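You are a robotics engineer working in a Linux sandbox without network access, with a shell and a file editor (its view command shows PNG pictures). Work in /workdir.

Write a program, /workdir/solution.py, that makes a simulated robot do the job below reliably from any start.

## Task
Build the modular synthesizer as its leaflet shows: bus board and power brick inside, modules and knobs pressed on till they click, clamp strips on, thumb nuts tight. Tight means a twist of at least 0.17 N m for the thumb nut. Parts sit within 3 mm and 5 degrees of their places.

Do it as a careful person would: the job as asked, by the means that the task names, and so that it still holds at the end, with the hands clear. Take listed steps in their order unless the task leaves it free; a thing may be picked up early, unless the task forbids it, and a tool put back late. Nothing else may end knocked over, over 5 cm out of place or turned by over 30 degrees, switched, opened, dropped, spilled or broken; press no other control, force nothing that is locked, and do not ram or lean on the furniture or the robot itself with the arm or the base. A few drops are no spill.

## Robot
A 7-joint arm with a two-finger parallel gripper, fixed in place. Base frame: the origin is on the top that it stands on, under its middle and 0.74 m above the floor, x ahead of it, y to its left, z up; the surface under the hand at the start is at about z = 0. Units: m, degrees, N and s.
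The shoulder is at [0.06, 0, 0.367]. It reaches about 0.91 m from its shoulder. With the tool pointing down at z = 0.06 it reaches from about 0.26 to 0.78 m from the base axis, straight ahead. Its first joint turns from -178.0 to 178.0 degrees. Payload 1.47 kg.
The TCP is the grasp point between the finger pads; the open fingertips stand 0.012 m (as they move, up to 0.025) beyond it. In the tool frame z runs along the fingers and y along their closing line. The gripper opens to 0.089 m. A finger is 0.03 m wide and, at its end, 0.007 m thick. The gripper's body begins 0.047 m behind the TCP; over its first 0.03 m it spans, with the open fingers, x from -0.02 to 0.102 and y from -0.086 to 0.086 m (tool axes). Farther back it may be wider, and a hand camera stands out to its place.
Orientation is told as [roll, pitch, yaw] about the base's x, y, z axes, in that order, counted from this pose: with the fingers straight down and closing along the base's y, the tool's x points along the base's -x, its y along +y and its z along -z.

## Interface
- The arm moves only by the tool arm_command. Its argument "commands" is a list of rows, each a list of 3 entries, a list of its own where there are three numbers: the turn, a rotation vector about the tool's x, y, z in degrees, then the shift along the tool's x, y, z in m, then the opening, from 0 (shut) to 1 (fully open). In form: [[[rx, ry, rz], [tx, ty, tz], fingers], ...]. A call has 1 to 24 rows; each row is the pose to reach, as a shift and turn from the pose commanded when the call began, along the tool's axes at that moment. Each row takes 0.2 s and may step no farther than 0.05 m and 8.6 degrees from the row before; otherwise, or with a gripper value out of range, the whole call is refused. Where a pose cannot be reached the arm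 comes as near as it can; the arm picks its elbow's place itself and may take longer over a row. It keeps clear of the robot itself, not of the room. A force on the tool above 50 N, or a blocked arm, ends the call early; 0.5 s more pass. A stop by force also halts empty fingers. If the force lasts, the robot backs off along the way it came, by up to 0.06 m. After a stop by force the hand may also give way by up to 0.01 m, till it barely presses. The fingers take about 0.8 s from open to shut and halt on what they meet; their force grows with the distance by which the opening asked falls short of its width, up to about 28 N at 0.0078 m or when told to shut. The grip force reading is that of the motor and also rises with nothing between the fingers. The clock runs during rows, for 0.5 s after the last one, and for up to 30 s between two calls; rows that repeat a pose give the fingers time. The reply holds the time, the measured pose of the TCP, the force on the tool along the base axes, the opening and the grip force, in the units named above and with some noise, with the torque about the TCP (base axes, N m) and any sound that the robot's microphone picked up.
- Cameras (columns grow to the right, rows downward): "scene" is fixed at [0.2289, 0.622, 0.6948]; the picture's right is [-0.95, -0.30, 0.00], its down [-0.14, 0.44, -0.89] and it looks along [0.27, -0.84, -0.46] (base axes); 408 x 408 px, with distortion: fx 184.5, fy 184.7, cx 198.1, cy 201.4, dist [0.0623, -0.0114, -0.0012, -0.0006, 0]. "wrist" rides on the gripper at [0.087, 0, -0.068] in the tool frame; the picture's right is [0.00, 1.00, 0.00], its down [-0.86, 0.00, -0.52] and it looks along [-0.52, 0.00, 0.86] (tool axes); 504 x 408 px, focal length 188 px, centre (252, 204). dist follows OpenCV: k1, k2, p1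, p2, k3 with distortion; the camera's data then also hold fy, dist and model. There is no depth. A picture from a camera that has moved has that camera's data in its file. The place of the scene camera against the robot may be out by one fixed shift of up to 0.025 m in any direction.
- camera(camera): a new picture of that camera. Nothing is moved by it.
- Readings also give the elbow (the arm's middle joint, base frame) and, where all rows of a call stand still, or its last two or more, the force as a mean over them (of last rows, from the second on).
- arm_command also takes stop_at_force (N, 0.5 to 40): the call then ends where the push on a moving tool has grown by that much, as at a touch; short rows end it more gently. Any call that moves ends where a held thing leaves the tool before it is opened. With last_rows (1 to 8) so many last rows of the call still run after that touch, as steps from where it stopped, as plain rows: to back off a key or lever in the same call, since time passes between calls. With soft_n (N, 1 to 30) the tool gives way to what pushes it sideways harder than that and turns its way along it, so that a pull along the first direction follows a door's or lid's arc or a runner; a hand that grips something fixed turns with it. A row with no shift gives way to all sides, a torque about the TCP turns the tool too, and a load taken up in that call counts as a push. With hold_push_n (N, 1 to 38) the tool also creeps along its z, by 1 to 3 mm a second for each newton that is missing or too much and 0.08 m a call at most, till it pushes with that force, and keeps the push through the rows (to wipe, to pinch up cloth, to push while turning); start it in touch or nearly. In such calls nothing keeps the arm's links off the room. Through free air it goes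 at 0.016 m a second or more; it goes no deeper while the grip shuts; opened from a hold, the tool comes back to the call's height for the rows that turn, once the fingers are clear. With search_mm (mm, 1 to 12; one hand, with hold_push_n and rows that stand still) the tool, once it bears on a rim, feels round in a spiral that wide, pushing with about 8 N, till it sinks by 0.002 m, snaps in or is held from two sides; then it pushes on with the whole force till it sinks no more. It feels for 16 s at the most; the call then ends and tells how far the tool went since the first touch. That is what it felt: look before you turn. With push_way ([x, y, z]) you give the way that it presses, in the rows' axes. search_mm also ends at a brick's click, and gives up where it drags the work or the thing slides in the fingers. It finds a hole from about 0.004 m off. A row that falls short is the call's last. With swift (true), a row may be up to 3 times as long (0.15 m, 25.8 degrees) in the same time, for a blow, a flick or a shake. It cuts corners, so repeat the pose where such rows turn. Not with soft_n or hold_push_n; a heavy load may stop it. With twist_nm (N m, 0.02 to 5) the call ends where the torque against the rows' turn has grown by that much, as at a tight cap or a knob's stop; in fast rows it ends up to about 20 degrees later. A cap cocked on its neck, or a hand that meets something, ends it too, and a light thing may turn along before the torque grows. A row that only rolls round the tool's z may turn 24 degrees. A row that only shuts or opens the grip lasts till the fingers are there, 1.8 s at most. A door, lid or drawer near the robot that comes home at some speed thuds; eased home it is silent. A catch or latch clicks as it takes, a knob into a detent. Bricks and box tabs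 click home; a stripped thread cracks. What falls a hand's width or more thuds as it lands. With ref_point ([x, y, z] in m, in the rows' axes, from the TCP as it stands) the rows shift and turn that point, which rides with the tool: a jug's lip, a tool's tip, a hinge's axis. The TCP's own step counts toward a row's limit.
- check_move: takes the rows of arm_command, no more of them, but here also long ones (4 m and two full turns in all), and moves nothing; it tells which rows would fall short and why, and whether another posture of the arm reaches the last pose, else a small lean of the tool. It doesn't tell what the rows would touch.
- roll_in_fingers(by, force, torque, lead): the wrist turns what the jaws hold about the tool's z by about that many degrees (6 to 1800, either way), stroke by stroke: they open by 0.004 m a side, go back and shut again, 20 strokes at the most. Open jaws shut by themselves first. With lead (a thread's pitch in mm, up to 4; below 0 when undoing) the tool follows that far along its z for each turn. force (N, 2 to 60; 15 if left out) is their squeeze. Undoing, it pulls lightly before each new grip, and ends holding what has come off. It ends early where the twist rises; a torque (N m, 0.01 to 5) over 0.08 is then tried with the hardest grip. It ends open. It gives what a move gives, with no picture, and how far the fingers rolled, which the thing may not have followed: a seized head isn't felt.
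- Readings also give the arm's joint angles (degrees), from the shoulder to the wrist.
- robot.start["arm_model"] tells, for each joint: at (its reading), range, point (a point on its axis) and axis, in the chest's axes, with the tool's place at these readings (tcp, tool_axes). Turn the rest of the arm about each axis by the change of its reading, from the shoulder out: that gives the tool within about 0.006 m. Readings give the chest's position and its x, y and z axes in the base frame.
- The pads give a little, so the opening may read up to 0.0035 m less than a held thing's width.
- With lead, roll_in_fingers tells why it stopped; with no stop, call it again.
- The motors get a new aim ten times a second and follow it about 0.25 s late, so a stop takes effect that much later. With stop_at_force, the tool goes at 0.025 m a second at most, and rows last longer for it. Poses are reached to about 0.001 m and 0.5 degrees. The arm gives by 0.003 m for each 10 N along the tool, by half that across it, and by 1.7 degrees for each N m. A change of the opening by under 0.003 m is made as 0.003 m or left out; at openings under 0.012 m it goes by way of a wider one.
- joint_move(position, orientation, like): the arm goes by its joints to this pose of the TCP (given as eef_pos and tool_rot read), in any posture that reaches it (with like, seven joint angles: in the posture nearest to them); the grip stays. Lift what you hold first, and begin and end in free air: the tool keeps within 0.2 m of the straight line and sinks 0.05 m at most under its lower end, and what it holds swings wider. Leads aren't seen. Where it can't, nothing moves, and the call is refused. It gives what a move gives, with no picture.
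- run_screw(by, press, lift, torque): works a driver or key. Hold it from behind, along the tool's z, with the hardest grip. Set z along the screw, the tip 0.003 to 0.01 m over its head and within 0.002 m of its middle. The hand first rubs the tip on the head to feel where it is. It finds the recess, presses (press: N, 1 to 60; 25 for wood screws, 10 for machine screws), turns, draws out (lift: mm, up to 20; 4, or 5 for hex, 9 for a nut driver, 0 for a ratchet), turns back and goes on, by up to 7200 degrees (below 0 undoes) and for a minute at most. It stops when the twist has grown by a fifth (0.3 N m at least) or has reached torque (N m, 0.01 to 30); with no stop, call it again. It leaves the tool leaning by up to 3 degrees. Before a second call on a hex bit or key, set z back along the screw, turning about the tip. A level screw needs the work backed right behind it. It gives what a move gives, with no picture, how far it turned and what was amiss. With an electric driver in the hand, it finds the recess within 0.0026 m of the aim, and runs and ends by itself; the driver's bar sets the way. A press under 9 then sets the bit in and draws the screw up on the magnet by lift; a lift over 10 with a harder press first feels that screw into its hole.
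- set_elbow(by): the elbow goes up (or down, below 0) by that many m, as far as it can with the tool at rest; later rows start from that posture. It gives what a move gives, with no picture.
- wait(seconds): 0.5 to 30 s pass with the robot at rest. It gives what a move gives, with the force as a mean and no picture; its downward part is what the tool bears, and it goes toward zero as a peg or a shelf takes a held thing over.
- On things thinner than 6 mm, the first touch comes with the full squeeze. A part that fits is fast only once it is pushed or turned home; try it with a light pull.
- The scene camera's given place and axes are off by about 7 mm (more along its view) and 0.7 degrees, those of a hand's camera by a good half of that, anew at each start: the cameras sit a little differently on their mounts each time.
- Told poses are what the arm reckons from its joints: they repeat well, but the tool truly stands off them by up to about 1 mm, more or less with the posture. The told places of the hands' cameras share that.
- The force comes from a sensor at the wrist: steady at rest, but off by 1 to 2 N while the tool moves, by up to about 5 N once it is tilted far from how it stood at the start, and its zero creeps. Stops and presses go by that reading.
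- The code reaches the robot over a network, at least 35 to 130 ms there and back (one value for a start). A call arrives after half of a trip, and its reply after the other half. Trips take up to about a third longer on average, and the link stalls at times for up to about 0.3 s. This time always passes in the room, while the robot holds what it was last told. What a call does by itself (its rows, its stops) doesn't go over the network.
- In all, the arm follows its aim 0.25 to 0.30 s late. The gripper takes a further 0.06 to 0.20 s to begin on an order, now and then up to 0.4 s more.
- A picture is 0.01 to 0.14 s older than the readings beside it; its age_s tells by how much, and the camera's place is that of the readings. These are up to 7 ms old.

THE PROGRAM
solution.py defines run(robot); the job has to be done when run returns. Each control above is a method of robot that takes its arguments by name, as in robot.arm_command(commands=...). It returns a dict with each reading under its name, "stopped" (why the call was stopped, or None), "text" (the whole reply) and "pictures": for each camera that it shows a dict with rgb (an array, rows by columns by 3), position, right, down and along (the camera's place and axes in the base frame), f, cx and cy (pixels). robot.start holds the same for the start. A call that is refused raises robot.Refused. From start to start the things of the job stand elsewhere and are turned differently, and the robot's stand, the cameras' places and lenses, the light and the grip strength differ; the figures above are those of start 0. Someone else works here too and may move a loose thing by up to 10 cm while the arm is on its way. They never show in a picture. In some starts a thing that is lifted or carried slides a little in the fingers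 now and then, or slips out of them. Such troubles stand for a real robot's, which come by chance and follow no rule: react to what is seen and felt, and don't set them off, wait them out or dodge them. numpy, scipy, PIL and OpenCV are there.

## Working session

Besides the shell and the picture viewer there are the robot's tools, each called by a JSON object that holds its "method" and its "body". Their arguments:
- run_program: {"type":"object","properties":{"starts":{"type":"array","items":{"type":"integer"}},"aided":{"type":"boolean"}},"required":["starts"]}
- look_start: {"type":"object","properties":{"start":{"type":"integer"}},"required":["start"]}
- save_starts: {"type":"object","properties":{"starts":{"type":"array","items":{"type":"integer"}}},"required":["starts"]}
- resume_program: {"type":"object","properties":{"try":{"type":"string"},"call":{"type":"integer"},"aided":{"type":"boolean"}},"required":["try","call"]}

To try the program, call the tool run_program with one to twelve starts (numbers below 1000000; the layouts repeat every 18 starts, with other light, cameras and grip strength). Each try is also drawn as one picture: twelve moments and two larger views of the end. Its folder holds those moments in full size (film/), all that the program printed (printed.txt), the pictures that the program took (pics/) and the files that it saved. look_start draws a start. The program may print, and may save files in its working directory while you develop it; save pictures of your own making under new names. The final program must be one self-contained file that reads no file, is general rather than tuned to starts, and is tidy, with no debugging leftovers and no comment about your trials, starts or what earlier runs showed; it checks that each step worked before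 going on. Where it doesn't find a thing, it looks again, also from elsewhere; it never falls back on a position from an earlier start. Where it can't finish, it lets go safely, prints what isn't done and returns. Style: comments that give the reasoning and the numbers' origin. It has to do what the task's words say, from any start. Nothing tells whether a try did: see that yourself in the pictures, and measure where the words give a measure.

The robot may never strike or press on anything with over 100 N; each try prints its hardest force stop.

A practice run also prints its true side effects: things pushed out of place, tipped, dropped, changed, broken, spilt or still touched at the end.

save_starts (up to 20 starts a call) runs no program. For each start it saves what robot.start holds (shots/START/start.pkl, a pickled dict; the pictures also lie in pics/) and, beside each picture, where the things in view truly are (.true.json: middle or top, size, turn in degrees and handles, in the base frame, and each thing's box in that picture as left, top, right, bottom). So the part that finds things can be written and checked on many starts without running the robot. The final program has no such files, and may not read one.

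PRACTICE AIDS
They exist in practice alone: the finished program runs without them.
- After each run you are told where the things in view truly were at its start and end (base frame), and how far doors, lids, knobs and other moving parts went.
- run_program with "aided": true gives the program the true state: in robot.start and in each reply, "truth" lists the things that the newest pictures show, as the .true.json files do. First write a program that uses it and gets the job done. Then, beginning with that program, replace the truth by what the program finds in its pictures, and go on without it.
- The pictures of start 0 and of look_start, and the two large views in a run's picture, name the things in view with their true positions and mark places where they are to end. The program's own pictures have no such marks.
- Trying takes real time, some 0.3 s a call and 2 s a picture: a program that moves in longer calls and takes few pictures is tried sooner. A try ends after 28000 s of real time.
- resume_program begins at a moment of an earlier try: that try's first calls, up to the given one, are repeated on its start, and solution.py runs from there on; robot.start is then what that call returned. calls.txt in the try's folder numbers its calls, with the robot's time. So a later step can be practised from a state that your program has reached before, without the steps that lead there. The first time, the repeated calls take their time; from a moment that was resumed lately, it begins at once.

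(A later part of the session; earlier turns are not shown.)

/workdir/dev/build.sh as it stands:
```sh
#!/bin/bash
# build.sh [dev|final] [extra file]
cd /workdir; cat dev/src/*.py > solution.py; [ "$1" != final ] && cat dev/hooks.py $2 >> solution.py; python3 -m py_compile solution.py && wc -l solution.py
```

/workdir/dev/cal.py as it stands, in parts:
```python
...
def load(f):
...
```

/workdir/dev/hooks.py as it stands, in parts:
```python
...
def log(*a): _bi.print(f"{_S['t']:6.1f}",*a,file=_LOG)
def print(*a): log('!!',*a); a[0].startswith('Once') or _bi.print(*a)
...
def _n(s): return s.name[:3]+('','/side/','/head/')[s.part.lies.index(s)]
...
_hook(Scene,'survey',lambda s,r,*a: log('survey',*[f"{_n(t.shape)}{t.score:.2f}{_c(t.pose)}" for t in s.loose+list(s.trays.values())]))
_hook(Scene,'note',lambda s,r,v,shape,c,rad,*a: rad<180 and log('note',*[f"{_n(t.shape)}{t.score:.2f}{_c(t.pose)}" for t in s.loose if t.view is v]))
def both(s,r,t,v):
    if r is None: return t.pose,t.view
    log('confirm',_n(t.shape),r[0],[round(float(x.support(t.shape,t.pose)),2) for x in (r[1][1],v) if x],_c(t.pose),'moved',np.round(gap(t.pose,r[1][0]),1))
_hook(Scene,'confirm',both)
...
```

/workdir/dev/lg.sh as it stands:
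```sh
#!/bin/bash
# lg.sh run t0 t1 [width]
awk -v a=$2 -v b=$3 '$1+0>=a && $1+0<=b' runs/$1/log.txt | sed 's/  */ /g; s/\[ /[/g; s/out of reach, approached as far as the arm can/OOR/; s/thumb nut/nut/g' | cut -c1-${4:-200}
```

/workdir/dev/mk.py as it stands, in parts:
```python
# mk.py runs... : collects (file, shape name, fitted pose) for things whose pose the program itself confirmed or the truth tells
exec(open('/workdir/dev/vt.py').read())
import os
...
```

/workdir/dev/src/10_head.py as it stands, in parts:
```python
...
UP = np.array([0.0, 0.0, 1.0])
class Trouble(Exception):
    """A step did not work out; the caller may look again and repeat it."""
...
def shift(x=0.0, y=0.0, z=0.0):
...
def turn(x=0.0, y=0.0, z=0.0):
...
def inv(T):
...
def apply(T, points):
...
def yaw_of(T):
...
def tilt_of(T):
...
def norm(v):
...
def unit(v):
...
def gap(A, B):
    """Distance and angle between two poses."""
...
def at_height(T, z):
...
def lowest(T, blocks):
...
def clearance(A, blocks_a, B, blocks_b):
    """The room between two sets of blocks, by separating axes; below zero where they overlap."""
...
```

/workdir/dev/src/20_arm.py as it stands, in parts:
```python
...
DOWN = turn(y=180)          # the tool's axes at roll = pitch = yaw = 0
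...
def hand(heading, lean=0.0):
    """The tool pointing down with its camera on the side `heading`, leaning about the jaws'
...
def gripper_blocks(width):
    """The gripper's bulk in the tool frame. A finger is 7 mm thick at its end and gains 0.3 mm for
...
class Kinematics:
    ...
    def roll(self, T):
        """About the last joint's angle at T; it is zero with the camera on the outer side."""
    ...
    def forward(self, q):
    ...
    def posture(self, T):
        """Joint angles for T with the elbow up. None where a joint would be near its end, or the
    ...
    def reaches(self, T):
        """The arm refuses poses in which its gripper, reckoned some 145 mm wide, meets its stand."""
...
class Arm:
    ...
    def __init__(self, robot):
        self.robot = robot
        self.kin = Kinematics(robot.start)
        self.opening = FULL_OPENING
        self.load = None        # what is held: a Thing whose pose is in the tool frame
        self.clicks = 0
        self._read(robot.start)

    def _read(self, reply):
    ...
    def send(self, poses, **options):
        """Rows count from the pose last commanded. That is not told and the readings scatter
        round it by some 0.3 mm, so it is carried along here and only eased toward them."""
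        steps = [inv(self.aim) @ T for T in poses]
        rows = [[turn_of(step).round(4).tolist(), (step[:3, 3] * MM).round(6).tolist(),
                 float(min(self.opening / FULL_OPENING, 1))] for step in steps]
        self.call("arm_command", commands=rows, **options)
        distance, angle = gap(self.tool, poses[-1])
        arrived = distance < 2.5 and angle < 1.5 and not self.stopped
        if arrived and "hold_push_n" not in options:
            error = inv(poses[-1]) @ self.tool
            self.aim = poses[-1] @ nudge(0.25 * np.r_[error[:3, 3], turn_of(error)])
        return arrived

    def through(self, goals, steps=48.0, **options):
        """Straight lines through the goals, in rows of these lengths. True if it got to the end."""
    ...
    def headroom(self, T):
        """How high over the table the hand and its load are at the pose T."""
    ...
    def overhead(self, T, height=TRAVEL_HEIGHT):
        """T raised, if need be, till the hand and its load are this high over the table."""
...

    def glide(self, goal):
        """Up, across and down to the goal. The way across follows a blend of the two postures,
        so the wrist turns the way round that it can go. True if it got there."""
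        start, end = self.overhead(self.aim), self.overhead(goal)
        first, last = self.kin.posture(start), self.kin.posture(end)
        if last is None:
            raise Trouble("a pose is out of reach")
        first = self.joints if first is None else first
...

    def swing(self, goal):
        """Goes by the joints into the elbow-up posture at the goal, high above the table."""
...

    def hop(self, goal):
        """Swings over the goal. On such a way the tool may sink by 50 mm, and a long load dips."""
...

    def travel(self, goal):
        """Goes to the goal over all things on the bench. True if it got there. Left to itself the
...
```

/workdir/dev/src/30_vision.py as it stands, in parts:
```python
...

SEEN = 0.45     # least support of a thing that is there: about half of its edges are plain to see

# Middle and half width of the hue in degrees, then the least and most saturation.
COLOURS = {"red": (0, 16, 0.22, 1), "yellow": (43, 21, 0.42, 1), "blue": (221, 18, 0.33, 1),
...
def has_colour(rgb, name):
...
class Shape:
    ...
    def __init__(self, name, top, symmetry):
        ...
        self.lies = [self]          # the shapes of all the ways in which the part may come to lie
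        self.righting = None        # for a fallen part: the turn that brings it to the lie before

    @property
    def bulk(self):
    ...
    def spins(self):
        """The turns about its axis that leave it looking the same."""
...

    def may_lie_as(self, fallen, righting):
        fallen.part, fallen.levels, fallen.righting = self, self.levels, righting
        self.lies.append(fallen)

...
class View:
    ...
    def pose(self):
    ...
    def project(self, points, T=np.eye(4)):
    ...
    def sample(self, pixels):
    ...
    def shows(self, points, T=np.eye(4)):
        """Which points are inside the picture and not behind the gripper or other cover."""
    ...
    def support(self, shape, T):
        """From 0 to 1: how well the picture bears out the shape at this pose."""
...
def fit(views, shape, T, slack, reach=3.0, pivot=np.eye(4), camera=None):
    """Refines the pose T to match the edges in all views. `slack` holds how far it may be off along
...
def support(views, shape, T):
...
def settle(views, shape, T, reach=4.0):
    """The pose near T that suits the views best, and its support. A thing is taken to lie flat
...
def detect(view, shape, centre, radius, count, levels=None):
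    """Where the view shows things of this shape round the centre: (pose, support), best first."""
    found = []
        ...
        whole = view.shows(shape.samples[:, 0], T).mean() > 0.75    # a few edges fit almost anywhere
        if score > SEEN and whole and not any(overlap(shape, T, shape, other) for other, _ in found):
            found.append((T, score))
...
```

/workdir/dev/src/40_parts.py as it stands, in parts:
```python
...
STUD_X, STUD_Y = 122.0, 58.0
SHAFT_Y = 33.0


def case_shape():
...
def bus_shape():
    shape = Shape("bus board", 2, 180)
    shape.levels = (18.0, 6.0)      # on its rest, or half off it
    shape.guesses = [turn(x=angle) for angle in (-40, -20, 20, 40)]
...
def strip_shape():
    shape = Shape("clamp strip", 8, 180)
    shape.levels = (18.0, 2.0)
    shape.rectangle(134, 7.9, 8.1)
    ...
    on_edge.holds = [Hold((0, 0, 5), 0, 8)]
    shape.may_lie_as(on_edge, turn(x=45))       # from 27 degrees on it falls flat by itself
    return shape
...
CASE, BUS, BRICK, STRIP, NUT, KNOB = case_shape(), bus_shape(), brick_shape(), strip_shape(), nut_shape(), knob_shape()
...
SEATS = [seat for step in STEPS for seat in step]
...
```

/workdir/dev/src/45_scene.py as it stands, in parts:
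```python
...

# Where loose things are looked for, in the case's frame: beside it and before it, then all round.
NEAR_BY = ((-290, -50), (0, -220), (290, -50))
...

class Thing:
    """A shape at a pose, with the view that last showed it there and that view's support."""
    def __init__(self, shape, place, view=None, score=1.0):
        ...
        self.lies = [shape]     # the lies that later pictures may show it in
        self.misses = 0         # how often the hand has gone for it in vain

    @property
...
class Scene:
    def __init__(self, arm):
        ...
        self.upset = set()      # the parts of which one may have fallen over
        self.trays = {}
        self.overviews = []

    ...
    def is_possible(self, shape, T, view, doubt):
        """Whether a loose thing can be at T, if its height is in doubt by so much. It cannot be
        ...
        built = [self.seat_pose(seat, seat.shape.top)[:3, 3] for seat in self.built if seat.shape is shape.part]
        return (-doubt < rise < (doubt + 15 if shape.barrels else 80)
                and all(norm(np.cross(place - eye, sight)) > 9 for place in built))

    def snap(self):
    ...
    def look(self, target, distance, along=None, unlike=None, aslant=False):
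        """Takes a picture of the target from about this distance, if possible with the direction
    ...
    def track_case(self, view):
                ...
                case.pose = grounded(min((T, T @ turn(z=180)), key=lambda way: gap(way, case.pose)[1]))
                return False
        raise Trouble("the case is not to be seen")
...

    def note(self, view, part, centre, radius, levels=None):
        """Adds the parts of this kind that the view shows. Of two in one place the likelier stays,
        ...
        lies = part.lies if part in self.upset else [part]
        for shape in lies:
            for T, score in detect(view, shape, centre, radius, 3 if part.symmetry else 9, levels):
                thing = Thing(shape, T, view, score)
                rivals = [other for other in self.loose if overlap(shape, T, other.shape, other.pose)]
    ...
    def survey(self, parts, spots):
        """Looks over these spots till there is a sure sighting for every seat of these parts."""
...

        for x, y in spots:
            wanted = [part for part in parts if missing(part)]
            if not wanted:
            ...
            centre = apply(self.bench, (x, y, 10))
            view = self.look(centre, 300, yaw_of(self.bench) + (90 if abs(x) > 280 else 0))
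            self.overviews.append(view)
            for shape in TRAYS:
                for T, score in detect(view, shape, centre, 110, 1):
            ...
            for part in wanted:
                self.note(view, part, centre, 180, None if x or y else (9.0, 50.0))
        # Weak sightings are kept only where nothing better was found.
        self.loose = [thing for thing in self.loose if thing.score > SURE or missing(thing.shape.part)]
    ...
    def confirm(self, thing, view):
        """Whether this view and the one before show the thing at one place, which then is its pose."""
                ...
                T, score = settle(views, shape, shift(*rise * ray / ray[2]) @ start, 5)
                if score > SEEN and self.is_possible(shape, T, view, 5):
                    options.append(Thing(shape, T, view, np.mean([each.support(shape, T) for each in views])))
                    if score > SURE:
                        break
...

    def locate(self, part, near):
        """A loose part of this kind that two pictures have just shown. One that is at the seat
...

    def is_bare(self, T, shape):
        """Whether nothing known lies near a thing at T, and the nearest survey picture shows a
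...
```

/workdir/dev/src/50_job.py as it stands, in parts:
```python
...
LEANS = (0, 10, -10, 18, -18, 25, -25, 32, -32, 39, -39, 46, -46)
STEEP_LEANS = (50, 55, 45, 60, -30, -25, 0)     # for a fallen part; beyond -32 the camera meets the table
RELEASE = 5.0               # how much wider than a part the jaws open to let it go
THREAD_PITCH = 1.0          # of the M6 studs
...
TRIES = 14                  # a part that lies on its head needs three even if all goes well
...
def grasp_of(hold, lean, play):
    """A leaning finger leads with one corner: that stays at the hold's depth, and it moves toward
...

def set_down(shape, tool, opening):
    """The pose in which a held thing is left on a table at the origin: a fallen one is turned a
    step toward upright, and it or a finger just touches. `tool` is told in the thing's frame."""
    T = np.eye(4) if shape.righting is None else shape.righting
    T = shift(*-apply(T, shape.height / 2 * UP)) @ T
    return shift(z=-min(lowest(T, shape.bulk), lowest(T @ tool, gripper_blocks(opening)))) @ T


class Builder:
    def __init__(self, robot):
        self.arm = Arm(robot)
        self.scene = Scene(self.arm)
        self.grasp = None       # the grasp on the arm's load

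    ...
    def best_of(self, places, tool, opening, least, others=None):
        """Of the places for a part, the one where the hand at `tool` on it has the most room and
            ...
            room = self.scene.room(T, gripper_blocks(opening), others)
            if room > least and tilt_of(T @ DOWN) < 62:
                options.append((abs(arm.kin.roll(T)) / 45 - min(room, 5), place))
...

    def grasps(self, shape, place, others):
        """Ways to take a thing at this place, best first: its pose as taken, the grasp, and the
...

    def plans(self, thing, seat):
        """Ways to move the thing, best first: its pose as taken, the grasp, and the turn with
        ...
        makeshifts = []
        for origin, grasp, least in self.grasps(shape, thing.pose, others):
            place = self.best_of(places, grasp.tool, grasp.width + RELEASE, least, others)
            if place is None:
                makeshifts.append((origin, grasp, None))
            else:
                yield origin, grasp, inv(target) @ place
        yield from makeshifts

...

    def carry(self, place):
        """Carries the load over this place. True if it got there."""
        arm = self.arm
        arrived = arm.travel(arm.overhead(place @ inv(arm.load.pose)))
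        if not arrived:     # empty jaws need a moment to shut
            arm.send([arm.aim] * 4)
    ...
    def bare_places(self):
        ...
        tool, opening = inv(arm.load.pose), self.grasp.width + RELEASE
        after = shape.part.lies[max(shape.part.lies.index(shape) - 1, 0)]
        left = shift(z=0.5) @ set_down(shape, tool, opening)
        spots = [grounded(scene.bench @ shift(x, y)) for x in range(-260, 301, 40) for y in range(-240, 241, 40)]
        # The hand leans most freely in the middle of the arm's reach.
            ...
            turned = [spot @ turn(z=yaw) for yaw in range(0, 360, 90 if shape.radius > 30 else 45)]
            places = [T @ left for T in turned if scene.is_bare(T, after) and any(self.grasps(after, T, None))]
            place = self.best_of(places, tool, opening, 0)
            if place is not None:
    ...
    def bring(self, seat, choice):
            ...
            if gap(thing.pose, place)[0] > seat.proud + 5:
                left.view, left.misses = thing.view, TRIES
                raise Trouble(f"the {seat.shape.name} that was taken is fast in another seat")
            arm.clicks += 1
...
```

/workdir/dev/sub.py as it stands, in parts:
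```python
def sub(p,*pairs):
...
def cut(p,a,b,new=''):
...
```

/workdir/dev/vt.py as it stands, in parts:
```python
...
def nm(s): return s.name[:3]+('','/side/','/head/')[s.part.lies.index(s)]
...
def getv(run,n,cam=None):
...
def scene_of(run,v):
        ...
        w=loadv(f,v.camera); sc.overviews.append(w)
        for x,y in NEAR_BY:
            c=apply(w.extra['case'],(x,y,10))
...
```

View /workdir/v/a.png

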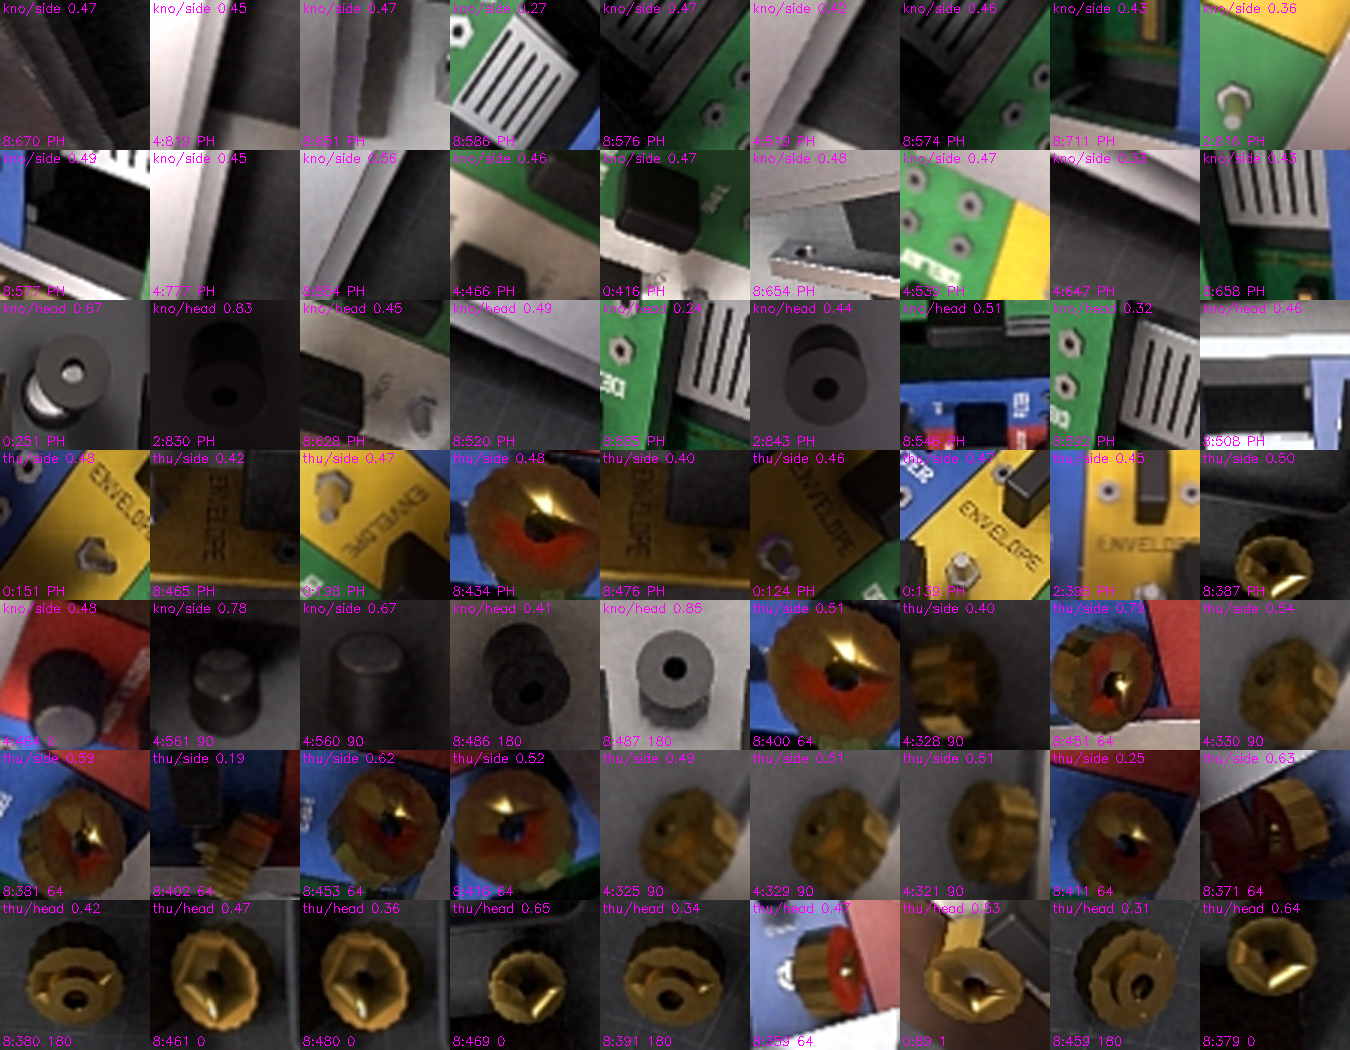

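```bash
cd /workdir; python3 - <<'E'
import json,collections,glob,re
C=collections.Counter()
for s in range(18):
    for t in json.load(open(f'shots/{s}/pics/000_scene.true.json'))['things']: C[(t['name'],tuple(round(x*1000) for x in t.get('size',())))]+=1
for k in sorted(C): print(k,C[k])
for run in ('011_start18','011_start22'):
    held=False;n=m=0
    for l in open(f'runs/{run}/log.txt'):
        if ' join' in l:
            w=float(re.search(r' w (\S+)',l)[1]); n+=1
            if any(abs(w-x)<1 for x in (10,16,20,24,50,36,22)): m+=1; print(l[:150].rstrip())
    print(run,n,m)
E
dev/lg.sh 011_start22 1300 1345 170
```

```text
('blue filter module', (40, 129, 44)) 18
('bus board', (185, 40, 13)) 18
('clamp strip', (268, 16, 8)) 36
('encoder knob', (20, 20, 17)) 37
('green delay module', (40, 129, 44)) 18
('power brick', (50, 36, 18)) 18
('red oscillator module', (40, 129, 44)) 18
('strip rest', (260, 136, 18)) 1
('synthesizer case', (280, 145, 68)) 18
('thumb nut', (24, 24, 14)) 70
('white mixer module', (40, 129, 44)) 18
('yellow envelope module', (40, 129, 44)) 18
 242.1    #129 join0 [-0.4 -25.2 180.5 y-90.0 T10.0] F [0.6, -0.5, -0.2] w 49.9 [-22   9   1 134  16  34 -79]
 412.4    #218 join0 [88.4 0.2 214.3 y180.0 T39.1] F [0.7, -1.0, -1.6] w 22.1 [-16 -19   2 164 -89  18 114]
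 733.5    #295 join0 [120.9 -58.8 172.3 y179.9 T10.0] F [0.7, -0.9, -0.8] w 23.7 [  2   3 -10 141   9  45  32]
1367.7    #375 join0 [225.1 13.0 160.9 y-49.5] F [1.6, -1.3, -0.5] w 24.4 [ -1 -26  -1 173  -1  33 -86]
1384.0    #383 join0 [-81.1 32.0 172.8 y90.1 T10.1] F [1.7, -0.5, -0.9] w 19.1 [-24  22  -2 115 -12  48 119]
1422.8    #404 join0 [-40.5 33.1 169.6 y-90.2] F [1.5, -1.6, -1.0] w 19.1 [-27  14   0 128   0  38 -71]
1545.5    #460 join0 [41.1 32.0 170.1 y-90.2] F [1.3, -1.1, -0.9] w 19.6 [-16   2  -8 144   0  34 -68]
011_start18 10 7
1088.6    #301 arm_14 [215.3 -22.4 128.0 y157.5 T27.7] F [-0.1, 0.2, -1.5] w 35.1 [  21   87  -84  135 -113  -94  176] out of reach, approached as far
1095.0    #303 join0 [218.0 -32.7 173.8 y146.2 T29.9] F [0.0, 0.1, -1.3] w 35.1 [-34  -5  -5 150   4  64  80]
1115.6    #311 arm_1 [219.1 20.9 91.8 y-0.5 T9.9] F [-0.5, -0.4, -1.2] w 35.1 [-49 -11 -12 181 -82   7 -70] out of reach, approached as far as the arm
1354.8    #346 join0 [-81.3 -31.5 172.6 y-90.3 T10.1] F [0.1, -0.2, -1.5] w 19.1 [-68  12   0 131  17  34 -83]
1503.6    #420 join0 [-0.0 32.9 170.7 y-89.9] F [0.0, -0.8, -1.4] w 19.5 [-67  -2  -4 149   0  33 -71]
1567.3    #455 join0 [81.6 31.5 172.1 y89.9 T10.1] F [0.1, -0.7, -1.6] w 19.5 [-60 -13   0 159 -14  40 130]
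011_start22 14 6
1331.2 #332 roll0 [-121.9 -57.8 84.3 y80.1 T0.5] F [-0.2, -0.2, -1.4] w 36.7 [-26 42 -41 115 43 39 95] fingers rolled: 132.0 | strokes: 4 | stopped: the twist at the wris
1332.2 #333 arm_2 [-121.5 -57.2 116.4 y80.1 T0.5] F [-0.3, -0.6, -1.5] w 32.0 [-23 38 -44 116 40 42 97] 
1332.2 #334 v100 tighten
1332.2 case True 0.64 [218.7 -348.6 0.8 y90.5]
1332.2 sits nut True 0.6 [-0.0 -0.5 -0.0 y0.0]
1332.2 === done nut [-122. -58. 58.] real 1581 cpu 119
1333.3 #335 arm_1 [-121.4 -58.0 161.5 y80.2 T0.5] F [0.2, -0.3, -1.4] w 32.0 [-19 33 -50 116 34 47 101] 
1335.1 #336 join0 [6.8 -38.8 171.9 y99.2] F [-0.5, 0.0, -1.6] w 32.0 [-56 2 -4 144 0 34 111] 
1336.3 #337 arm_3 [6.7 -38.8 171.8 y99.1] F [-0.4, -0.3, -1.4] w 32.0 [-56 2 -4 144 0 34 110] 
1336.3 #338 v101 review
1336.3 case True 0.61 [218.0 -348.6 0.1 y90.4]
1336.3 review nut True 0.71 [-0.6 0.2 0.0 y-0.0]
1336.3 case True 0.6 [218.0 -348.6 -0.0 y90.4]
1336.3 review nut True 0.85 [1.6 -0.8 0.1 y0.0]
1336.3 case True 0.61 [218.0 -348.6 0.1 y90.4]
1336.3 review nut True 0.73 [0.3 0.1 -0.0 y0.0]
1336.3 case True 0.61 [218.0 -348.6 0.0 y90.4]
1336.3 review nut True 0.75 [-1.9 -1.2 0.1 y-0.0]
1336.3 === install knob [-81. -33. 52.] real 1585 cpu 121
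1340.5 #339 arm_9 [246.0 -62.8 103.3 y142.6] F [-0.2, -0.1, -1.2] w 32.0 [-36 -9 14 174 9 14 96] 
1340.5 #340 v102 locate
1340.5 confirm kno True [0.73, 0.86] [206.5 -33.3 3.8 y-90.4] moved [0.8 0. ]
1340.5 take kno tool on part [-1.4 0.0 31.7 y-0.0 T10.0] open 30 tool [249.8 -140.5 35.7 y-90.0 T10.0]
1343.9 #341 arm_10 [212.7 -34.6 67.7 y179.4 T9.9] F [0.2, 0.0, -1.4] w 28.9 [-94 10 46 167 -96 13 136] 
1343.9 #342 v103 take
1343.9 confirm kno True [0.85, 0.84] [206.4 -33.1 3.8 y179.6] moved [0.2 0. ]
```

```bash
cd /workdir; cat > /tmp/ph3.py <<'E'
exec(open('/workdir/dev/vt.py').read())
import re,collections
S={nm(s):s for p in (KNOB,NUT) for s in p.lies}
data=[]
for run in ['011_start18','011_start22','012_start0','012_start2','012_start4','012_start8']:
    known=[]
    for f in sorted(glob.glob(f'runs/{run}/v*.pkl')):
        d=pickle.load(open(f,'rb')); tr=d['truth'] or []; tr=tr['things'] if isinstance(tr,dict) else tr
        known.append((int(f.split('/v')[-1].split('_')[0]),[x for x in tr if 'centre' in x and x['name'].split()[-1] in('nut','knob')]))
    for l in open(f'runs/{run}/log.txt'):
        m=re.search(r'#\d+ v(\d+) (\w+)',l)
        if m: n=int(m[1]); tag=m[2]
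        m=re.search(r'confirm (\S+) True \[(.*?)\] \[(\S+) (\S+) (\S+) y(\S+?)( T\S+)?\]',l)
        if m and m[1] in S and not m[7]:
            v=getv(run,n); p=[float(m[k]) for k in (3,4,5,6)]; T=v.extra['case']@shift(*p[:3])@turn(z=p[3]); sh=S[m[1]]
            c=apply(T,sh.height/2*UP); key=sh.name.split()[-1]
            near=[(norm(np.array(x['centre'])*1000-c)+abs(k-n)*0.01,x.get('tilt',0)) for k,tr in known if abs(k-n)<6 for x in tr if x['name'].endswith(key)]
            b=min(near) if near else (99,0)
            want=(0,90,180)[sh.part.lies.index(sh)]
            lab='phantom' if b[0]>12 else 'true' if abs(b[1]-want)<15 else 'wrong'
            data.append((run,n,m[1],T,lab,tag))
pickle.dump(data,open('/tmp/ph3.pkl','wb'))
print(sorted(collections.Counter((d[2],d[4]) for d in data).items()))
E
python3 /tmp/ph3.py
cat > /tmp/ph4.py <<'E'
exec(open('/workdir/dev/vt.py').read())
import collections
S={nm(s):s for p in (KNOB,NUT) for s in p.lies}
data=pickle.load(open('/tmp/ph3.pkl','rb'))
def outline(v,shape,T,d=1.5):
    frame,r,lo,hi,key=shape.barrels[0]
    a=np.linspace(0,2*np.pi,24,endpoint=False)
    P=np.concatenate([np.c_[r*np.cos(a),r*np.sin(a),0*a+z] for z in (lo,hi)])
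    P=apply(T@frame,P); u=v.project(P); c=u.mean(0)
    dirs=np.c_[np.cos(a),np.sin(a)]
    hull=cv2.convexHull(u.astype(np.float32))[:,0]
    hull=np.r_[hull,hull[:1]]; L=np.r_[0,np.cumsum(norm(np.diff(hull,axis=0)))]; s=np.linspace(0,L[-1],48,endpoint=False)
    q=np.c_[np.interp(s,L,hull[:,0]),np.interp(s,L,hull[:,1])]; o=unit(q-c)
    inn=v.sample(q-d*o); out=v.sample(q+d*o)
    k=((inn-out)/((inn+out)/2+15))@np.array(key); k=k/np.hypot(k,0.1)
    sec=np.array([np.roll(k,-i)[:12].mean() for i in range(0,48,3)])
    fill=v.sample((c+np.array([.2,.45,.7])[:,None,None]*(q-c)).reshape(-1,2))
    return k.mean(),sec.min(),np.sort(sec)[5],has_colour(fill,shape.paints[0][0]).mean()
R=collections.defaultdict(list)
for run,n,name,T,lab,tag in data:
    v=getv(run,n); sh=S[name]; R[name,lab].append((v.support(sh,T),*outline(v,sh,T)))
for k in sorted(R):
    A=np.array(R[k]); print(k,len(A),*[np.round(np.percentile(A[:,j],[0,10,50,90,100]),2) for j in range(5)])
E
python3 /tmp/ph4.py
```

```text
[(('kno', 'phantom'), 47), (('kno', 'true'), 23), (('kno/head/', 'phantom'), 23), (('kno/head/', 'true'), 2), (('kno/side/', 'phantom'), 117), (('thu', 'true'), 66), (('thu', 'wrong'), 4), (('thu/head/', 'phantom'), 1), (('thu/head/', 'true'), 12), (('thu/head/', 'wrong'), 5), (('thu/side/', 'phantom'), 25), (('thu/side/', 'true'), 13), (('thu/side/', 'wrong'), 12)]
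('kno', 'phantom') 47 [0.42 0.77 0.91 0.97 0.98] [-0.15  0.15  0.51  0.79  1.  ] [-1.   -0.99 -0.66  0.23  1.  ] [-0.77 -0.35  0.37  0.88  1.  ] [0.2  0.92 1.   1.   1.  ]
('kno', 'true') 23 [0.65 0.79 0.9  0.97 0.98] [0.16 0.22 0.38 0.94 0.99] [-0.99 -0.99 -0.78  0.79  0.98] [-0.28 -0.15  0.31  0.99  0.99] [0.4  0.98 1.   1.   1.  ]
('kno/head/', 'phantom') 23 [0.42 0.45 0.5  0.89 0.9 ] [-0.    0.07  0.36  0.97  0.99] [-0.97 -0.61 -0.07  0.95  0.98] [-0.24 -0.09  0.21  0.97  0.99] [0.13 0.59 0.94 1.   1.  ]
('kno/head/', 'true') 2 [0.84 0.85 0.9  0.94 0.95] [0.62 0.66 0.81 0.96 0.99] [0.15 0.23 0.56 0.9  0.98] [0.31 0.38 0.65 0.93 1.  ] [0.9  0.91 0.92 0.93 0.94]
('kno/side/', 'phantom') 117 [0.26 0.46 0.5  0.59 0.65] [-0.57  0.13  0.36  0.65  0.74] [-0.99 -0.56 -0.14  0.25  0.57] [-0.69 -0.04  0.23  0.54  0.7 ] [0.12 0.46 0.96 1.   1.  ]
('thu', 'true') 66 [0.49 0.65 0.77 0.89 0.92] [0.53 0.84 0.99 0.99 1.  ] [-0.08  0.54  0.98  0.99  0.99] [0.25 0.82 0.99 0.99 1.  ] [0.53 0.68 0.85 0.95 0.99]
('thu', 'wrong') 4 [0.57 0.58 0.63 0.68 0.69] [0.93 0.94 0.98 0.99 0.99] [0.73 0.79 0.95 0.99 0.99] [0.98 0.98 0.99 0.99 0.99] [0.46 0.46 0.48 0.76 0.88]
('thu/head/', 'phantom') 1 [0.65 0.65 0.65 0.65 0.65] [0.66 0.66 0.66 0.66 0.66] [0.1 0.1 0.1 0.1 0.1] [0.58 0.58 0.58 0.58 0.58] [0.78 0.78 0.78 0.78 0.78]
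('thu/head/', 'true') 12 [0.49 0.77 0.78 0.81 0.85] [0.42 0.82 0.92 0.99 0.99] [-0.16  0.32  0.72  0.96  0.97] [0.33 0.78 0.92 0.99 0.99] [0.67 0.68 0.87 0.94 0.98]
('thu/head/', 'wrong') 5 [0.47 0.53 0.63 0.65 0.66] [0.71 0.78 0.95 0.97 0.97] [0.48 0.52 0.84 0.92 0.93] [0.63 0.76 0.97 0.98 0.98] [0.61 0.68 0.89 0.93 0.93]
('thu/side/', 'phantom') 25 [0.43 0.45 0.5  0.56 0.58] [-0.07  0.18  0.41  0.49  0.56] [-0.47 -0.42 -0.16  0.12  0.28] [-0.14 -0.03  0.23  0.38  0.46] [0.69 0.73 0.99 1.   1.  ]
('thu/side/', 'true') 13 [0.66 0.69 0.83 0.87 0.89] [0.89 0.92 0.97 0.99 0.99] [0.71 0.74 0.94 0.99 0.99] [0.85 0.88 0.98 0.99 0.99] [0.94 0.95 0.98 1.   1.  ]
('thu/side/', 'wrong') 12 [0.48 0.49 0.54 0.62 0.63] [0.35 0.44 0.67 0.88 0.98] [-0.35 -0.27  0.19  0.65  0.95] [0.2  0.32 0.58 0.9  0.99] [0.43 0.45 0.53 0.79 0.9 ]
```

```bash
cd /workdir; cat dev/sub.py; cp -r dev/src dev/src_012; cat > /tmp/e1.py <<'E'
exec(open('/workdir/dev/sub.py').read())
# ---- low carry
cut('20','    def glide(self, goal):','    def swing(self, goal):','''    def glide(self, goal, lowered=None):
        """Up, across and down to the goal. The way across follows a blend of the two postures,
        so the wrist turns the way round that it can go. True if it got there. `lowered` may
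        bring poses of the way, the goal too, down from the travel height."""
        start, end = self.overhead(self.aim), self.overhead(goal)
        first, last = self.kin.posture(start), self.kin.posture(end)
        if last is None:
            raise Trouble("a pose is out of reach")
        first = self.joints if first is None else first
        pace = 0.6 if lowered else 1.0
        count = int(max(gap(start, end)[0] / 38, np.abs(last - first).max() / 15) / pace) + 1
        way = [start]
        for s in np.arange(1, count) / count:
            T = self.kin.forward(np.radians(first + s * (last - first)))[0]
            way.append(at_height(T, start[2, 3] + s * (end[2, 3] - start[2, 3])))
        way = lowered(way + [end]) if lowered else way + [end, goal]
        # The arm cuts corners, so the first pose is repeated where it is a lift.
        return self.through(way[:1] * 2 * (gap(way[0], self.aim)[0] > 1) + way[1:] + way[-1:])

''')
cut('20','    def travel(self, goal):','        return False','''    def travel(self, goal, lowered=None):
        """Goes to the goal over all things on the bench. True if it got there. Left to itself the
        elbow drifts sideways, down toward the bench or into a joint's end; a hop sets that right.
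        A load is taken on one only if the arm has fallen short."""
        upright = self.kin.posture(self.aim)
        drifted = upright is None or np.abs(upright - self.joints)[[0, 2, 4]].max() > 40
        first = drifted and (self.short or not self.load and gap(self.aim, goal)[0] > 100)
        self.stopped = False
        for by_joints in (first, True):
            if by_joints:
                self.hop(goal)
            if not self.stopped and self.glide(goal, lowered):
                return True
            if self.stopped:
                break
''')
sub('20','''        self.clicks = 0
        self._read''','''        self.clicks = 0
        self.short = False      # whether the last rows fell short for want of reach
        self._read''',
'''        if arrived and "hold_push_n" not in options:
''','''        self.short = not (arrived or self.stopped or "hold_push_n" in options)
        if arrived and "hold_push_n" not in options:
''')
sub('50','''    def carry(self, place):
        """Carries the load over this place. True if it got there."""
        arm = self.arm
        arrived = arm.travel(arm.overhead(place @ inv(arm.load.pose)))
''','''    def lowered(self, way):
        """The way for a load, brought down to just above the loose parts wherever the case is
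        clear of it. Should the load slip, it then has little room to turn over."""
        arm, case = self.arm, self.scene.case
        unfitted = [seat.shape for seat in SEATS if seat not in self.scene.built]
        unfitted.remove(arm.load.shape.part)
        height = 8 + max([REST_HEIGHT] + [part.height + max(part.levels) for part in unfitted])
        low = [shift(z=height - arm.headroom(T)) @ T for T in way]
        free = [clearance(T, gripper_blocks(arm.width), case.pose, case.shape.bulk) > 15
                and clearance(T @ arm.load.pose, arm.load.shape.bulk, case.pose, case.shape.bulk) > 15
                and arm.kin.reaches(T) for T in low]
        return [low[k] if all(free[max(k - 1, 0):k + 2]) else T for k, T in enumerate(way)]

    def carry(self, place):
        """Carries the load over this place. True if it got there."""
        arm = self.arm
        arrived = arm.travel(arm.overhead(place @ inv(arm.load.pose)), self.lowered)
''')
sub('40','''SHAFT_Y = 33.0
''','''SHAFT_Y = 33.0
REST_HEIGHT = 18.0                  # of the ribs on which the strips and the bus board are laid out
''','shape.levels = (18.0, 6.0) ','shape.levels = (REST_HEIGHT, 6.0) ','shape.levels = (18.0, 2.0)','shape.levels = (REST_HEIGHT, 2.0)')
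# ---- fallen parts that cannot be turned where they lie
cut('50','def set_down(shape, tool, opening):','class Builder:','''def set_down(shape, tool, opening):
    """The lie and the pose in which a held thing is left on a table at the origin, so that it or a
    finger just touches. `tool` is told in the thing's frame. A fallen one is turned a step toward
    upright, if the hand can lean that far and leaves it only a short way to drop."""
    lies = shape.part.lies
    for lie, T in [(lies[lies.index(shape) - 1], shape.righting)] * (shape is not shape.part) + [(shape, np.eye(4))]:
        T = shift(*-apply(T, shape.height / 2 * UP)) @ T
        T = shift(z=-min(lowest(T, shape.bulk), lowest(T @ tool, gripper_blocks(opening)))) @ T
        if lie is shape or lowest(T, shape.bulk) < 8 and tilt_of(T @ tool @ DOWN) < STEEPEST:
            return lie, T


''')
sub('50','''RELEASE = 5.0 ''','''STEEPEST = 62               # at this lean the gripper's body is about to meet the table
RELEASE = 5.0 ''','tilt_of(T @ DOWN) < 62:','tilt_of(T @ DOWN) < STEEPEST:',
'STEEP_LEANS = (50, 55, 45, 60, -30, -25, 0)     # for a fallen part; beyond -32 the camera meets the table',
'STEEP_LEANS = (50, 55, 45, 60, -30, -25, 0)     # to turn a fallen part; beyond -32 the camera meets the table')
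cut('50','    def grasps(self, shape, place, others):','    def plans(','''    def grasps(self, shape, place, others, turning):
        """Ways to take a thing at this place, best first: its pose as taken, the grasp, and the
        room that is asked for the hand. If `turning`, only those fit to set it down less fallen."""
        for (least, play), lean, hold in product(((1.5, 10), (0.3, 6)), STEEP_LEANS if turning else LEANS, shape.holds):
            grasp = grasp_of(hold, lean, play)
            if shape.symmetry and clearance(grasp.tool, gripper_blocks(grasp.opening), np.eye(4), shape.bulk) < 0:
                continue
            if not turning or set_down(shape, grasp.tool, hold.width + RELEASE)[0] is not shape:
                origin = self.best_of([place @ spin for spin in shape.spins()], grasp.tool, grasp.opening, least, others)
                if origin is not None:
                    yield origin, grasp, least

''')
sub('50','''        for origin, grasp, least in self.grasps(shape, thing.pose, others):
            place = self.best_of(places, grasp.tool, grasp.width + RELEASE, least, others)
            if place is None:
                makeshifts.append((origin, grasp, None))
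            else:
                yield origin, grasp, inv(target) @ place
''','''        for turning in [True] * (shape is not seat.shape) + [False]:
            for origin, grasp, least in self.grasps(shape, thing.pose, others, turning):
                place = self.best_of(places, grasp.tool, grasp.width + RELEASE, least, others)
                if place is None:
                    makeshifts.append((origin, grasp, None))
                else:
                    yield origin, grasp, inv(target) @ place
''',
'''        after = shape.part.lies[max(shape.part.lies.index(shape) - 1, 0)]
        left = shift(z=0.5) @ set_down(shape, tool, opening)
''','''        lie, left = set_down(shape, tool, opening)
''',
'''            places = [T @ left for T in turned if scene.is_bare(T, after) and any(self.grasps(after, T, None))]
''','''            places = [shift(z=0.5) @ T @ left for T in turned
                      if scene.is_bare(T, lie) and any(self.grasps(lie, T, None, lie is not lie.part))]
''')
# ---- stricter proof for fallen lies
sub('45','''        return (-doubt < rise < (doubt + 15 if shape.barrels else 80)
''','''        return (-doubt < rise < (doubt + 15 if shape.barrels else 80)
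                and clearance(T, shape.bulk, self.case.pose, np.array(self.case.shape.blocks)) > -doubt - 2
''')
E
python3 /tmp/e1.py; sed -n '/def confirm/,/return bool/p' dev/src/45_scene.py | head -3
```

```text
def sub(p,*pairs):
    p=p if '/' in p else __import__('glob').glob(f'/workdir/dev/src/{p}*')[0]
    s=open(p).read()
    for a,b in zip(pairs[::2],pairs[1::2]):
        assert s.count(a)==1,(p,a,s.count(a)); s=s.replace(a,b)
    open(p,'w').write(s)
def cut(p,a,b,new=''):
    p=__import__('glob').glob(f'/workdir/dev/src/{p}*')[0]; s=open(p).read(); i=s.index(a); j=s.index(b,i) if b else len(s); open(p,'w').write(s[:i]+new+s[j:])
    def confirm(self, thing, view):
        """Whether this view and the one before show the thing at one place, which then is its pose."""
        if thing.view is None:
```

```bash
cd /workdir; cat > /tmp/ph5.py <<'E'
exec(open('/workdir/dev/vt.py').read())
import collections
S={nm(s):s for p in (KNOB,NUT) for s in p.lies}
data=pickle.load(open('/tmp/ph3.pkl','rb'))
R=collections.defaultdict(list)
for run,n,name,T,lab,tag in data:
    v=getv(run,n); u=getv(run,n-1,v.camera); sh=S[name]
    if not u.shows(sh.samples[:,0],T).mean()>0.8 or u.tag not in('locate','survey') or norm(u.pose[:3,3]-T[:3,3])>330: continue
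    F,s=settle([u,v],sh,T,5)
    own=[e.support(sh,fit([e],sh,F,(1,1,1,.01,.01,.01),2)) for e in (u,v)]
    R[name,lab].append((s,min(own),np.mean(own),max(own)))
for k in sorted(R):
    A=np.array(R[k]); print(k,len(A),*[np.round(np.percentile(A[:,j],[0,10,50,90,100]),2) for j in range(4)])
E
python3 /tmp/ph5.py
```

```text
('kno', 'phantom') 28 [0.34 0.67 0.85 0.95 0.97] [0.33 0.73 0.89 0.95 0.98] [0.47 0.8  0.92 0.96 0.98] [0.52 0.83 0.95 0.98 0.99]
('kno', 'true') 16 [0.71 0.74 0.87 0.93 0.96] [0.65 0.79 0.88 0.93 0.97] [0.77 0.87 0.92 0.95 0.97] [0.89 0.92 0.97 0.98 0.98]
('kno/head/', 'phantom') 21 [0.36 0.39 0.47 0.86 0.87] [0.23 0.38 0.49 0.87 0.92] [0.36 0.41 0.51 0.89 0.93] [0.44 0.47 0.54 0.92 0.94]
('kno/head/', 'true') 2 [0.83 0.83 0.84 0.84 0.85] [0.83 0.84 0.84 0.85 0.85] [0.89 0.89 0.89 0.89 0.89] [0.94 0.94 0.94 0.95 0.95]
('kno/side/', 'phantom') 96 [0.   0.3  0.46 0.54 0.63] [0.   0.28 0.47 0.55 0.68] [0.17 0.34 0.5  0.59 0.72] [0.3  0.41 0.53 0.65 0.75]
('thu', 'true') 42 [0.47 0.55 0.7  0.82 0.86] [0.47 0.61 0.72 0.82 0.85] [0.58 0.68 0.76 0.84 0.88] [0.67 0.73 0.83 0.89 0.92]
('thu', 'wrong') 4 [0.53 0.53 0.56 0.6  0.62] [0.52 0.53 0.59 0.64 0.65] [0.58 0.59 0.64 0.72 0.74] [0.64 0.65 0.68 0.79 0.83]
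('thu/head/', 'phantom') 1 [0.63 0.63 0.63 0.63 0.63] [0.62 0.62 0.62 0.62 0.62] [0.65 0.65 0.65 0.65 0.65] [0.67 0.67 0.67 0.67 0.67]
('thu/head/', 'true') 11 [0.34 0.35 0.75 0.82 0.83] [0.38 0.44 0.75 0.84 0.84] [0.55 0.64 0.8  0.86 0.86] [0.71 0.8  0.83 0.87 0.9 ]
('thu/head/', 'wrong') 4 [0.47 0.51 0.62 0.63 0.63] [0.46 0.49 0.6  0.65 0.65] [0.54 0.56 0.63 0.69 0.7 ] [0.61 0.63 0.67 0.73 0.75]
('thu/side/', 'phantom') 20 [0.43 0.44 0.48 0.5  0.53] [0.42 0.43 0.47 0.52 0.55] [0.43 0.46 0.5  0.54 0.56] [0.44 0.48 0.53 0.56 0.57]
('thu/side/', 'true') 13 [0.56 0.59 0.7  0.86 0.87] [0.63 0.67 0.75 0.86 0.87] [0.72 0.74 0.8  0.86 0.87] [0.72 0.75 0.85 0.87 0.89]
('thu/side/', 'wrong') 9 [0.44 0.44 0.49 0.64 0.71] [0.33 0.37 0.51 0.65 0.76] [0.41 0.45 0.58 0.67 0.8 ] [0.49 0.49 0.63 0.7  0.84]
```

```bash
cd /workdir; cat > /tmp/e2.py <<'E'
exec(open('/workdir/dev/sub.py').read())
sub('30','''SEEN = 0.45     # least support of a thing that is there: about half of its edges are plain to see
''','''SEEN = 0.45     # least support of a thing that is there: about half of its edges are plain to see
LIKELY, SURE = 0.6, 0.7      # supports that chance likenesses seldom and hardly ever reach
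''','''        self.righting = None        # for a fallen part: the turn that brings it to the lie before
''','''        self.righting = None        # for a fallen part: the turn that brings it to the lie before
        self.proof = SEEN           # the support that it takes to believe in it
''','''    def may_lie_as(self, fallen, righting):
        fallen.part, fallen.levels, fallen.righting = self, self.levels, righting
''','''    def may_lie_as(self, fallen, righting, proof=LIKELY):
        """A fallen part shows little more than an outline, and so needs better proof."""
        fallen.part, fallen.levels, fallen.righting, fallen.proof = self, self.levels, righting, proof
''','''        if score > SEEN and whole and not any(''','''        if score > shape.proof and whole and not any(''')
sub('40','shape.may_lie_as(on_edge, turn(x=45))  ','shape.may_lie_as(on_edge, turn(x=45), SURE)')
cut('45','# Where loose things are looked for','class Thing:','''# Where loose things are looked for: places in the case's frame and the distance to look from.
# First beside the case and before it, then all round, then all round from closer by.
NEAR_BY = ((-290, -50, 300), (0, -220, 300), (290, -50, 300))
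ALL_ROUND = NEAR_BY + tuple((x, y, 300) for x, y in ((0, 0), (250, 150), (0, 150), (-250, 150), (-250, -220), (250, -220)))
CLOSE_BY = tuple(product((70, 220, 370, -70, -220, -370), (-200, -20, 160), (200,)))


''')
sub('45','''        self.misses = 0         # how often the hand has gone for it in vain
''','','''        self.trays = {}
''','''        self.visits = []        # the places to which the hand has gone for a part
        self.trays = {}
''',
'''        for x, y in spots:
''','''        for x, y, distance in spots:
''',
'''            view = self.look(centre, 300, yaw_of(self.bench) + (90 if abs(x) > 280 else 0))
            self.overviews.append(view)
''','''            try:
                view = self.look(centre, distance, yaw_of(self.bench) + (90 if abs(x) > 280 else 0))
            except Trouble:
                continue
            self.overviews.append(view)
''',
'''                self.note(view, part, centre, 180, None if x or y else (9.0, 50.0))
''','''                self.note(view, part, centre, 0.6 * distance, np.hypot(x, y) < 100)
''',
'''    def note(self, view, part, centre, radius, levels=None):''','''    def note(self, view, part, centre, radius, over_case):''',
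'''        for shape in lies:
            for T, score in detect(view, shape, centre, radius, 3 if part.symmetry else 9, levels):
''','''        levels = part.levels + (28.0, 50.0) * int(over_case)
        for shape in lies:
            for T, score in detect(view, shape, centre, radius, 3 if part.symmetry else 9, levels):
''',
'''                if score > SEEN and self.is_possible(shape, T, view, 5):
                    options.append(Thing(shape, T, view, np.mean([each.support(shape, T) for each in views])))
''','''                mean = np.mean([each.support(shape, T) for each in views])
                if score > SEEN and mean > shape.proof and self.is_possible(shape, T, view, 5):
                    options.append(Thing(shape, T, view, mean))
''')
cut('45','    def locate(self, part, near):','    def is_bare(','''    def visited(self, thing):
        return sum(norm((place - thing.centre)[:2]) < 15 for place in self.visits)

    def locate(self, part, near):
        """A loose part of this kind that two pictures have just shown. One that is at the seat
        or was lost comes first, as it may be in the way; then the nearest of the likely."""
        def rank(thing):
            return (self.visited(thing) > 3, norm((thing.centre - near)[:2]) > 20, thing.view is not None,
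                    self.visited(thing), norm(thing.centre - near) + 1500 * max(SURE - thing.score, 0))

        searches = [ALL_ROUND, CLOSE_BY]
        for _ in range(16):
            thing = min((thing for thing in self.loose if thing.shape.part is part), key=rank, default=None)
            if searches and (thing is None or thing.view and self.visited(thing) > 2):
                self.survey([part], searches.pop(0))
                self.upset.add(part)
                continue
            if thing is None:
                break
            self.visits.append(thing.centre)
            if thing.view is None:
                self.upset.add(part)
            along = yaw_of(thing.pose) + 90 * (np.abs(part.bulk[..., 1]).max() == part.radius)
            fresh = thing.view and norm(thing.view.pose[:3, 3] - thing.centre) < 250
            # From straight above, a nut on its head is much like an upright one.
            view = self.look(thing.centre, max(150 if thing.view else 200, 1.4 * part.radius),
                             along if part.radius > 30 else None, thing.view if fresh else None, len(thing.lies) > 2)
            if self.confirm(thing, view):
                return thing
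            self.loose.remove(thing)
            self.note(view, part, thing.centre, 160, norm((self.case.pose - thing.pose)[:2, 3]) < 300)
        raise Trouble(f"no {part.name} is to be found")

''')
sub('50','''                left.view, left.misses = thing.view, TRIES
''','''                left.view = thing.view
                scene.visits += [left.centre] * TRIES
''')
sub('/workdir/dev/hooks.py',"""log('confirm',_n(t.shape),r[0],""","""log('confirm',_n(t.shape),r[0],getattr(r[1][1],'n',''),""",
"""lambda s,r,v,shape,c,rad,*a: rad<180 and""","""lambda s,r,v,shape,c,rad,*a: rad==160 and""")
sub('/workdir/dev/vt.py','for x,y in NEAR_BY:','for x,y,_ in NEAR_BY:')
E
python3 /tmp/e2.py; dev/build.sh dev; grep -n "LIKELY, SURE\|misses" dev/src/*.py | head; cat /tmp/p2.py | head -40
```

```text
1717 solution.py
dev/src/30_vision.py:17:LIKELY, SURE = 0.6, 0.7      # supports that chance likenesses seldom and hardly ever reach
dev/src/30_vision.py:292:        rows, misses, weights = [], [], []
dev/src/30_vision.py:301:            misses.append(((found - pixels) * normal).sum(1))
dev/src/30_vision.py:303:        J, miss, clear = np.concatenate(rows), np.concatenate(misses), np.concatenate(weights)
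dev/src/45_scene.py:146:        def misses(x):
dev/src/45_scene.py:150:        x = least_squares(misses, np.zeros(12), loss="soft_l1").x
exec(open('/workdir/dev/vt.py').read())
v=getv('011_start18',3); mount=inv(v.extra['tool'])@v.pose
for s in range(18):
    d=pickle.load(open(f'shots/{s}/start.pkl','rb')); B=Builder(type('R',(),dict(start=d))); sc=B.scene; tr=truth(s); C=tr['synthesizer'][0]; sc.case=Thing(CASE,C); sc.bench=C; sc.mount=mount
    got=[]; B.arm.travel=lambda T: got.append(T); sc.snap=lambda: None
    key={'bus board':'bus','power brick':'power','clamp strip':'clamp'}
    for S in dict.fromkeys(x.shape for x in SEATS):
        if S.symmetry: sc.loose+=[Thing(S,T) for T in tr.get(key.get(S.name,S.name.split()[0]),[])]
    if 'thumb' not in tr: print(s,'no nuts'); continue
    N=min(tr['thumb'],key=lambda T:norm((T-C)[:2,3])); N=shift(*N[:3,3])@turn(z=yaw_of(N))
    sc.loose+=[Thing(NUT,N@shift(50*k)) for k in range(4)]+[Thing(KNOB,N@shift(50*k,-55)) for k in range(3)]+[Thing(KNOB,N@shift(50*k,-110)) for k in range(4)]
    sc.trays={0:Thing(TRAYS[1],at_height(N@shift(75,-55),0)),1:Thing(TRAYS[0],at_height(tr['red'][0]@shift(-2,72),0))}
    o=[]; t0=time.time()
    for x,y in ALL_ROUND:
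        try: sc.look(apply(C,(x,y,10)),300,yaw_of(C)+(90 if abs(x)>280 else 0))
        except Trouble: o.append('NOLOOK')
    for seat in SEATS:
        L=[t for t in sc.loose if t.shape is seat.shape]
        if L:
            t=min(L,key=lambda t:norm(t.centre-sc.seat_pose(seat)[:3,3]))
            try: sc.look(t.centre,max(150,1.4*t.shape.radius))
            except Trouble: o.append('NOLOOK')
            p=next(B.plans(t,seat),None); sc.loose.remove(t)
            if p is None: o.append(seat.shape.name[:3]+':NONE')
            else: o.append(f"{seat.shape.name[0]}{180-tilt_of(p[1].tool):.0f}"+('t' if p[1].opening-p[1].width<10 else '')+(':PARK' if p[2] is None else ''))
            if seat.finish:
                try: B.upright_over(sc.seat_pose(seat,5),grasp_of(NUT.holds[0],0,8).tool,32)
                except Trouble: o.append('NOFIN')
        sc.set_built(sc.built+[seat])
    print(s,np.round(C[:2,3]),np.round(N[:2,3]),round(time.time()-t0),' '.join(o))
```

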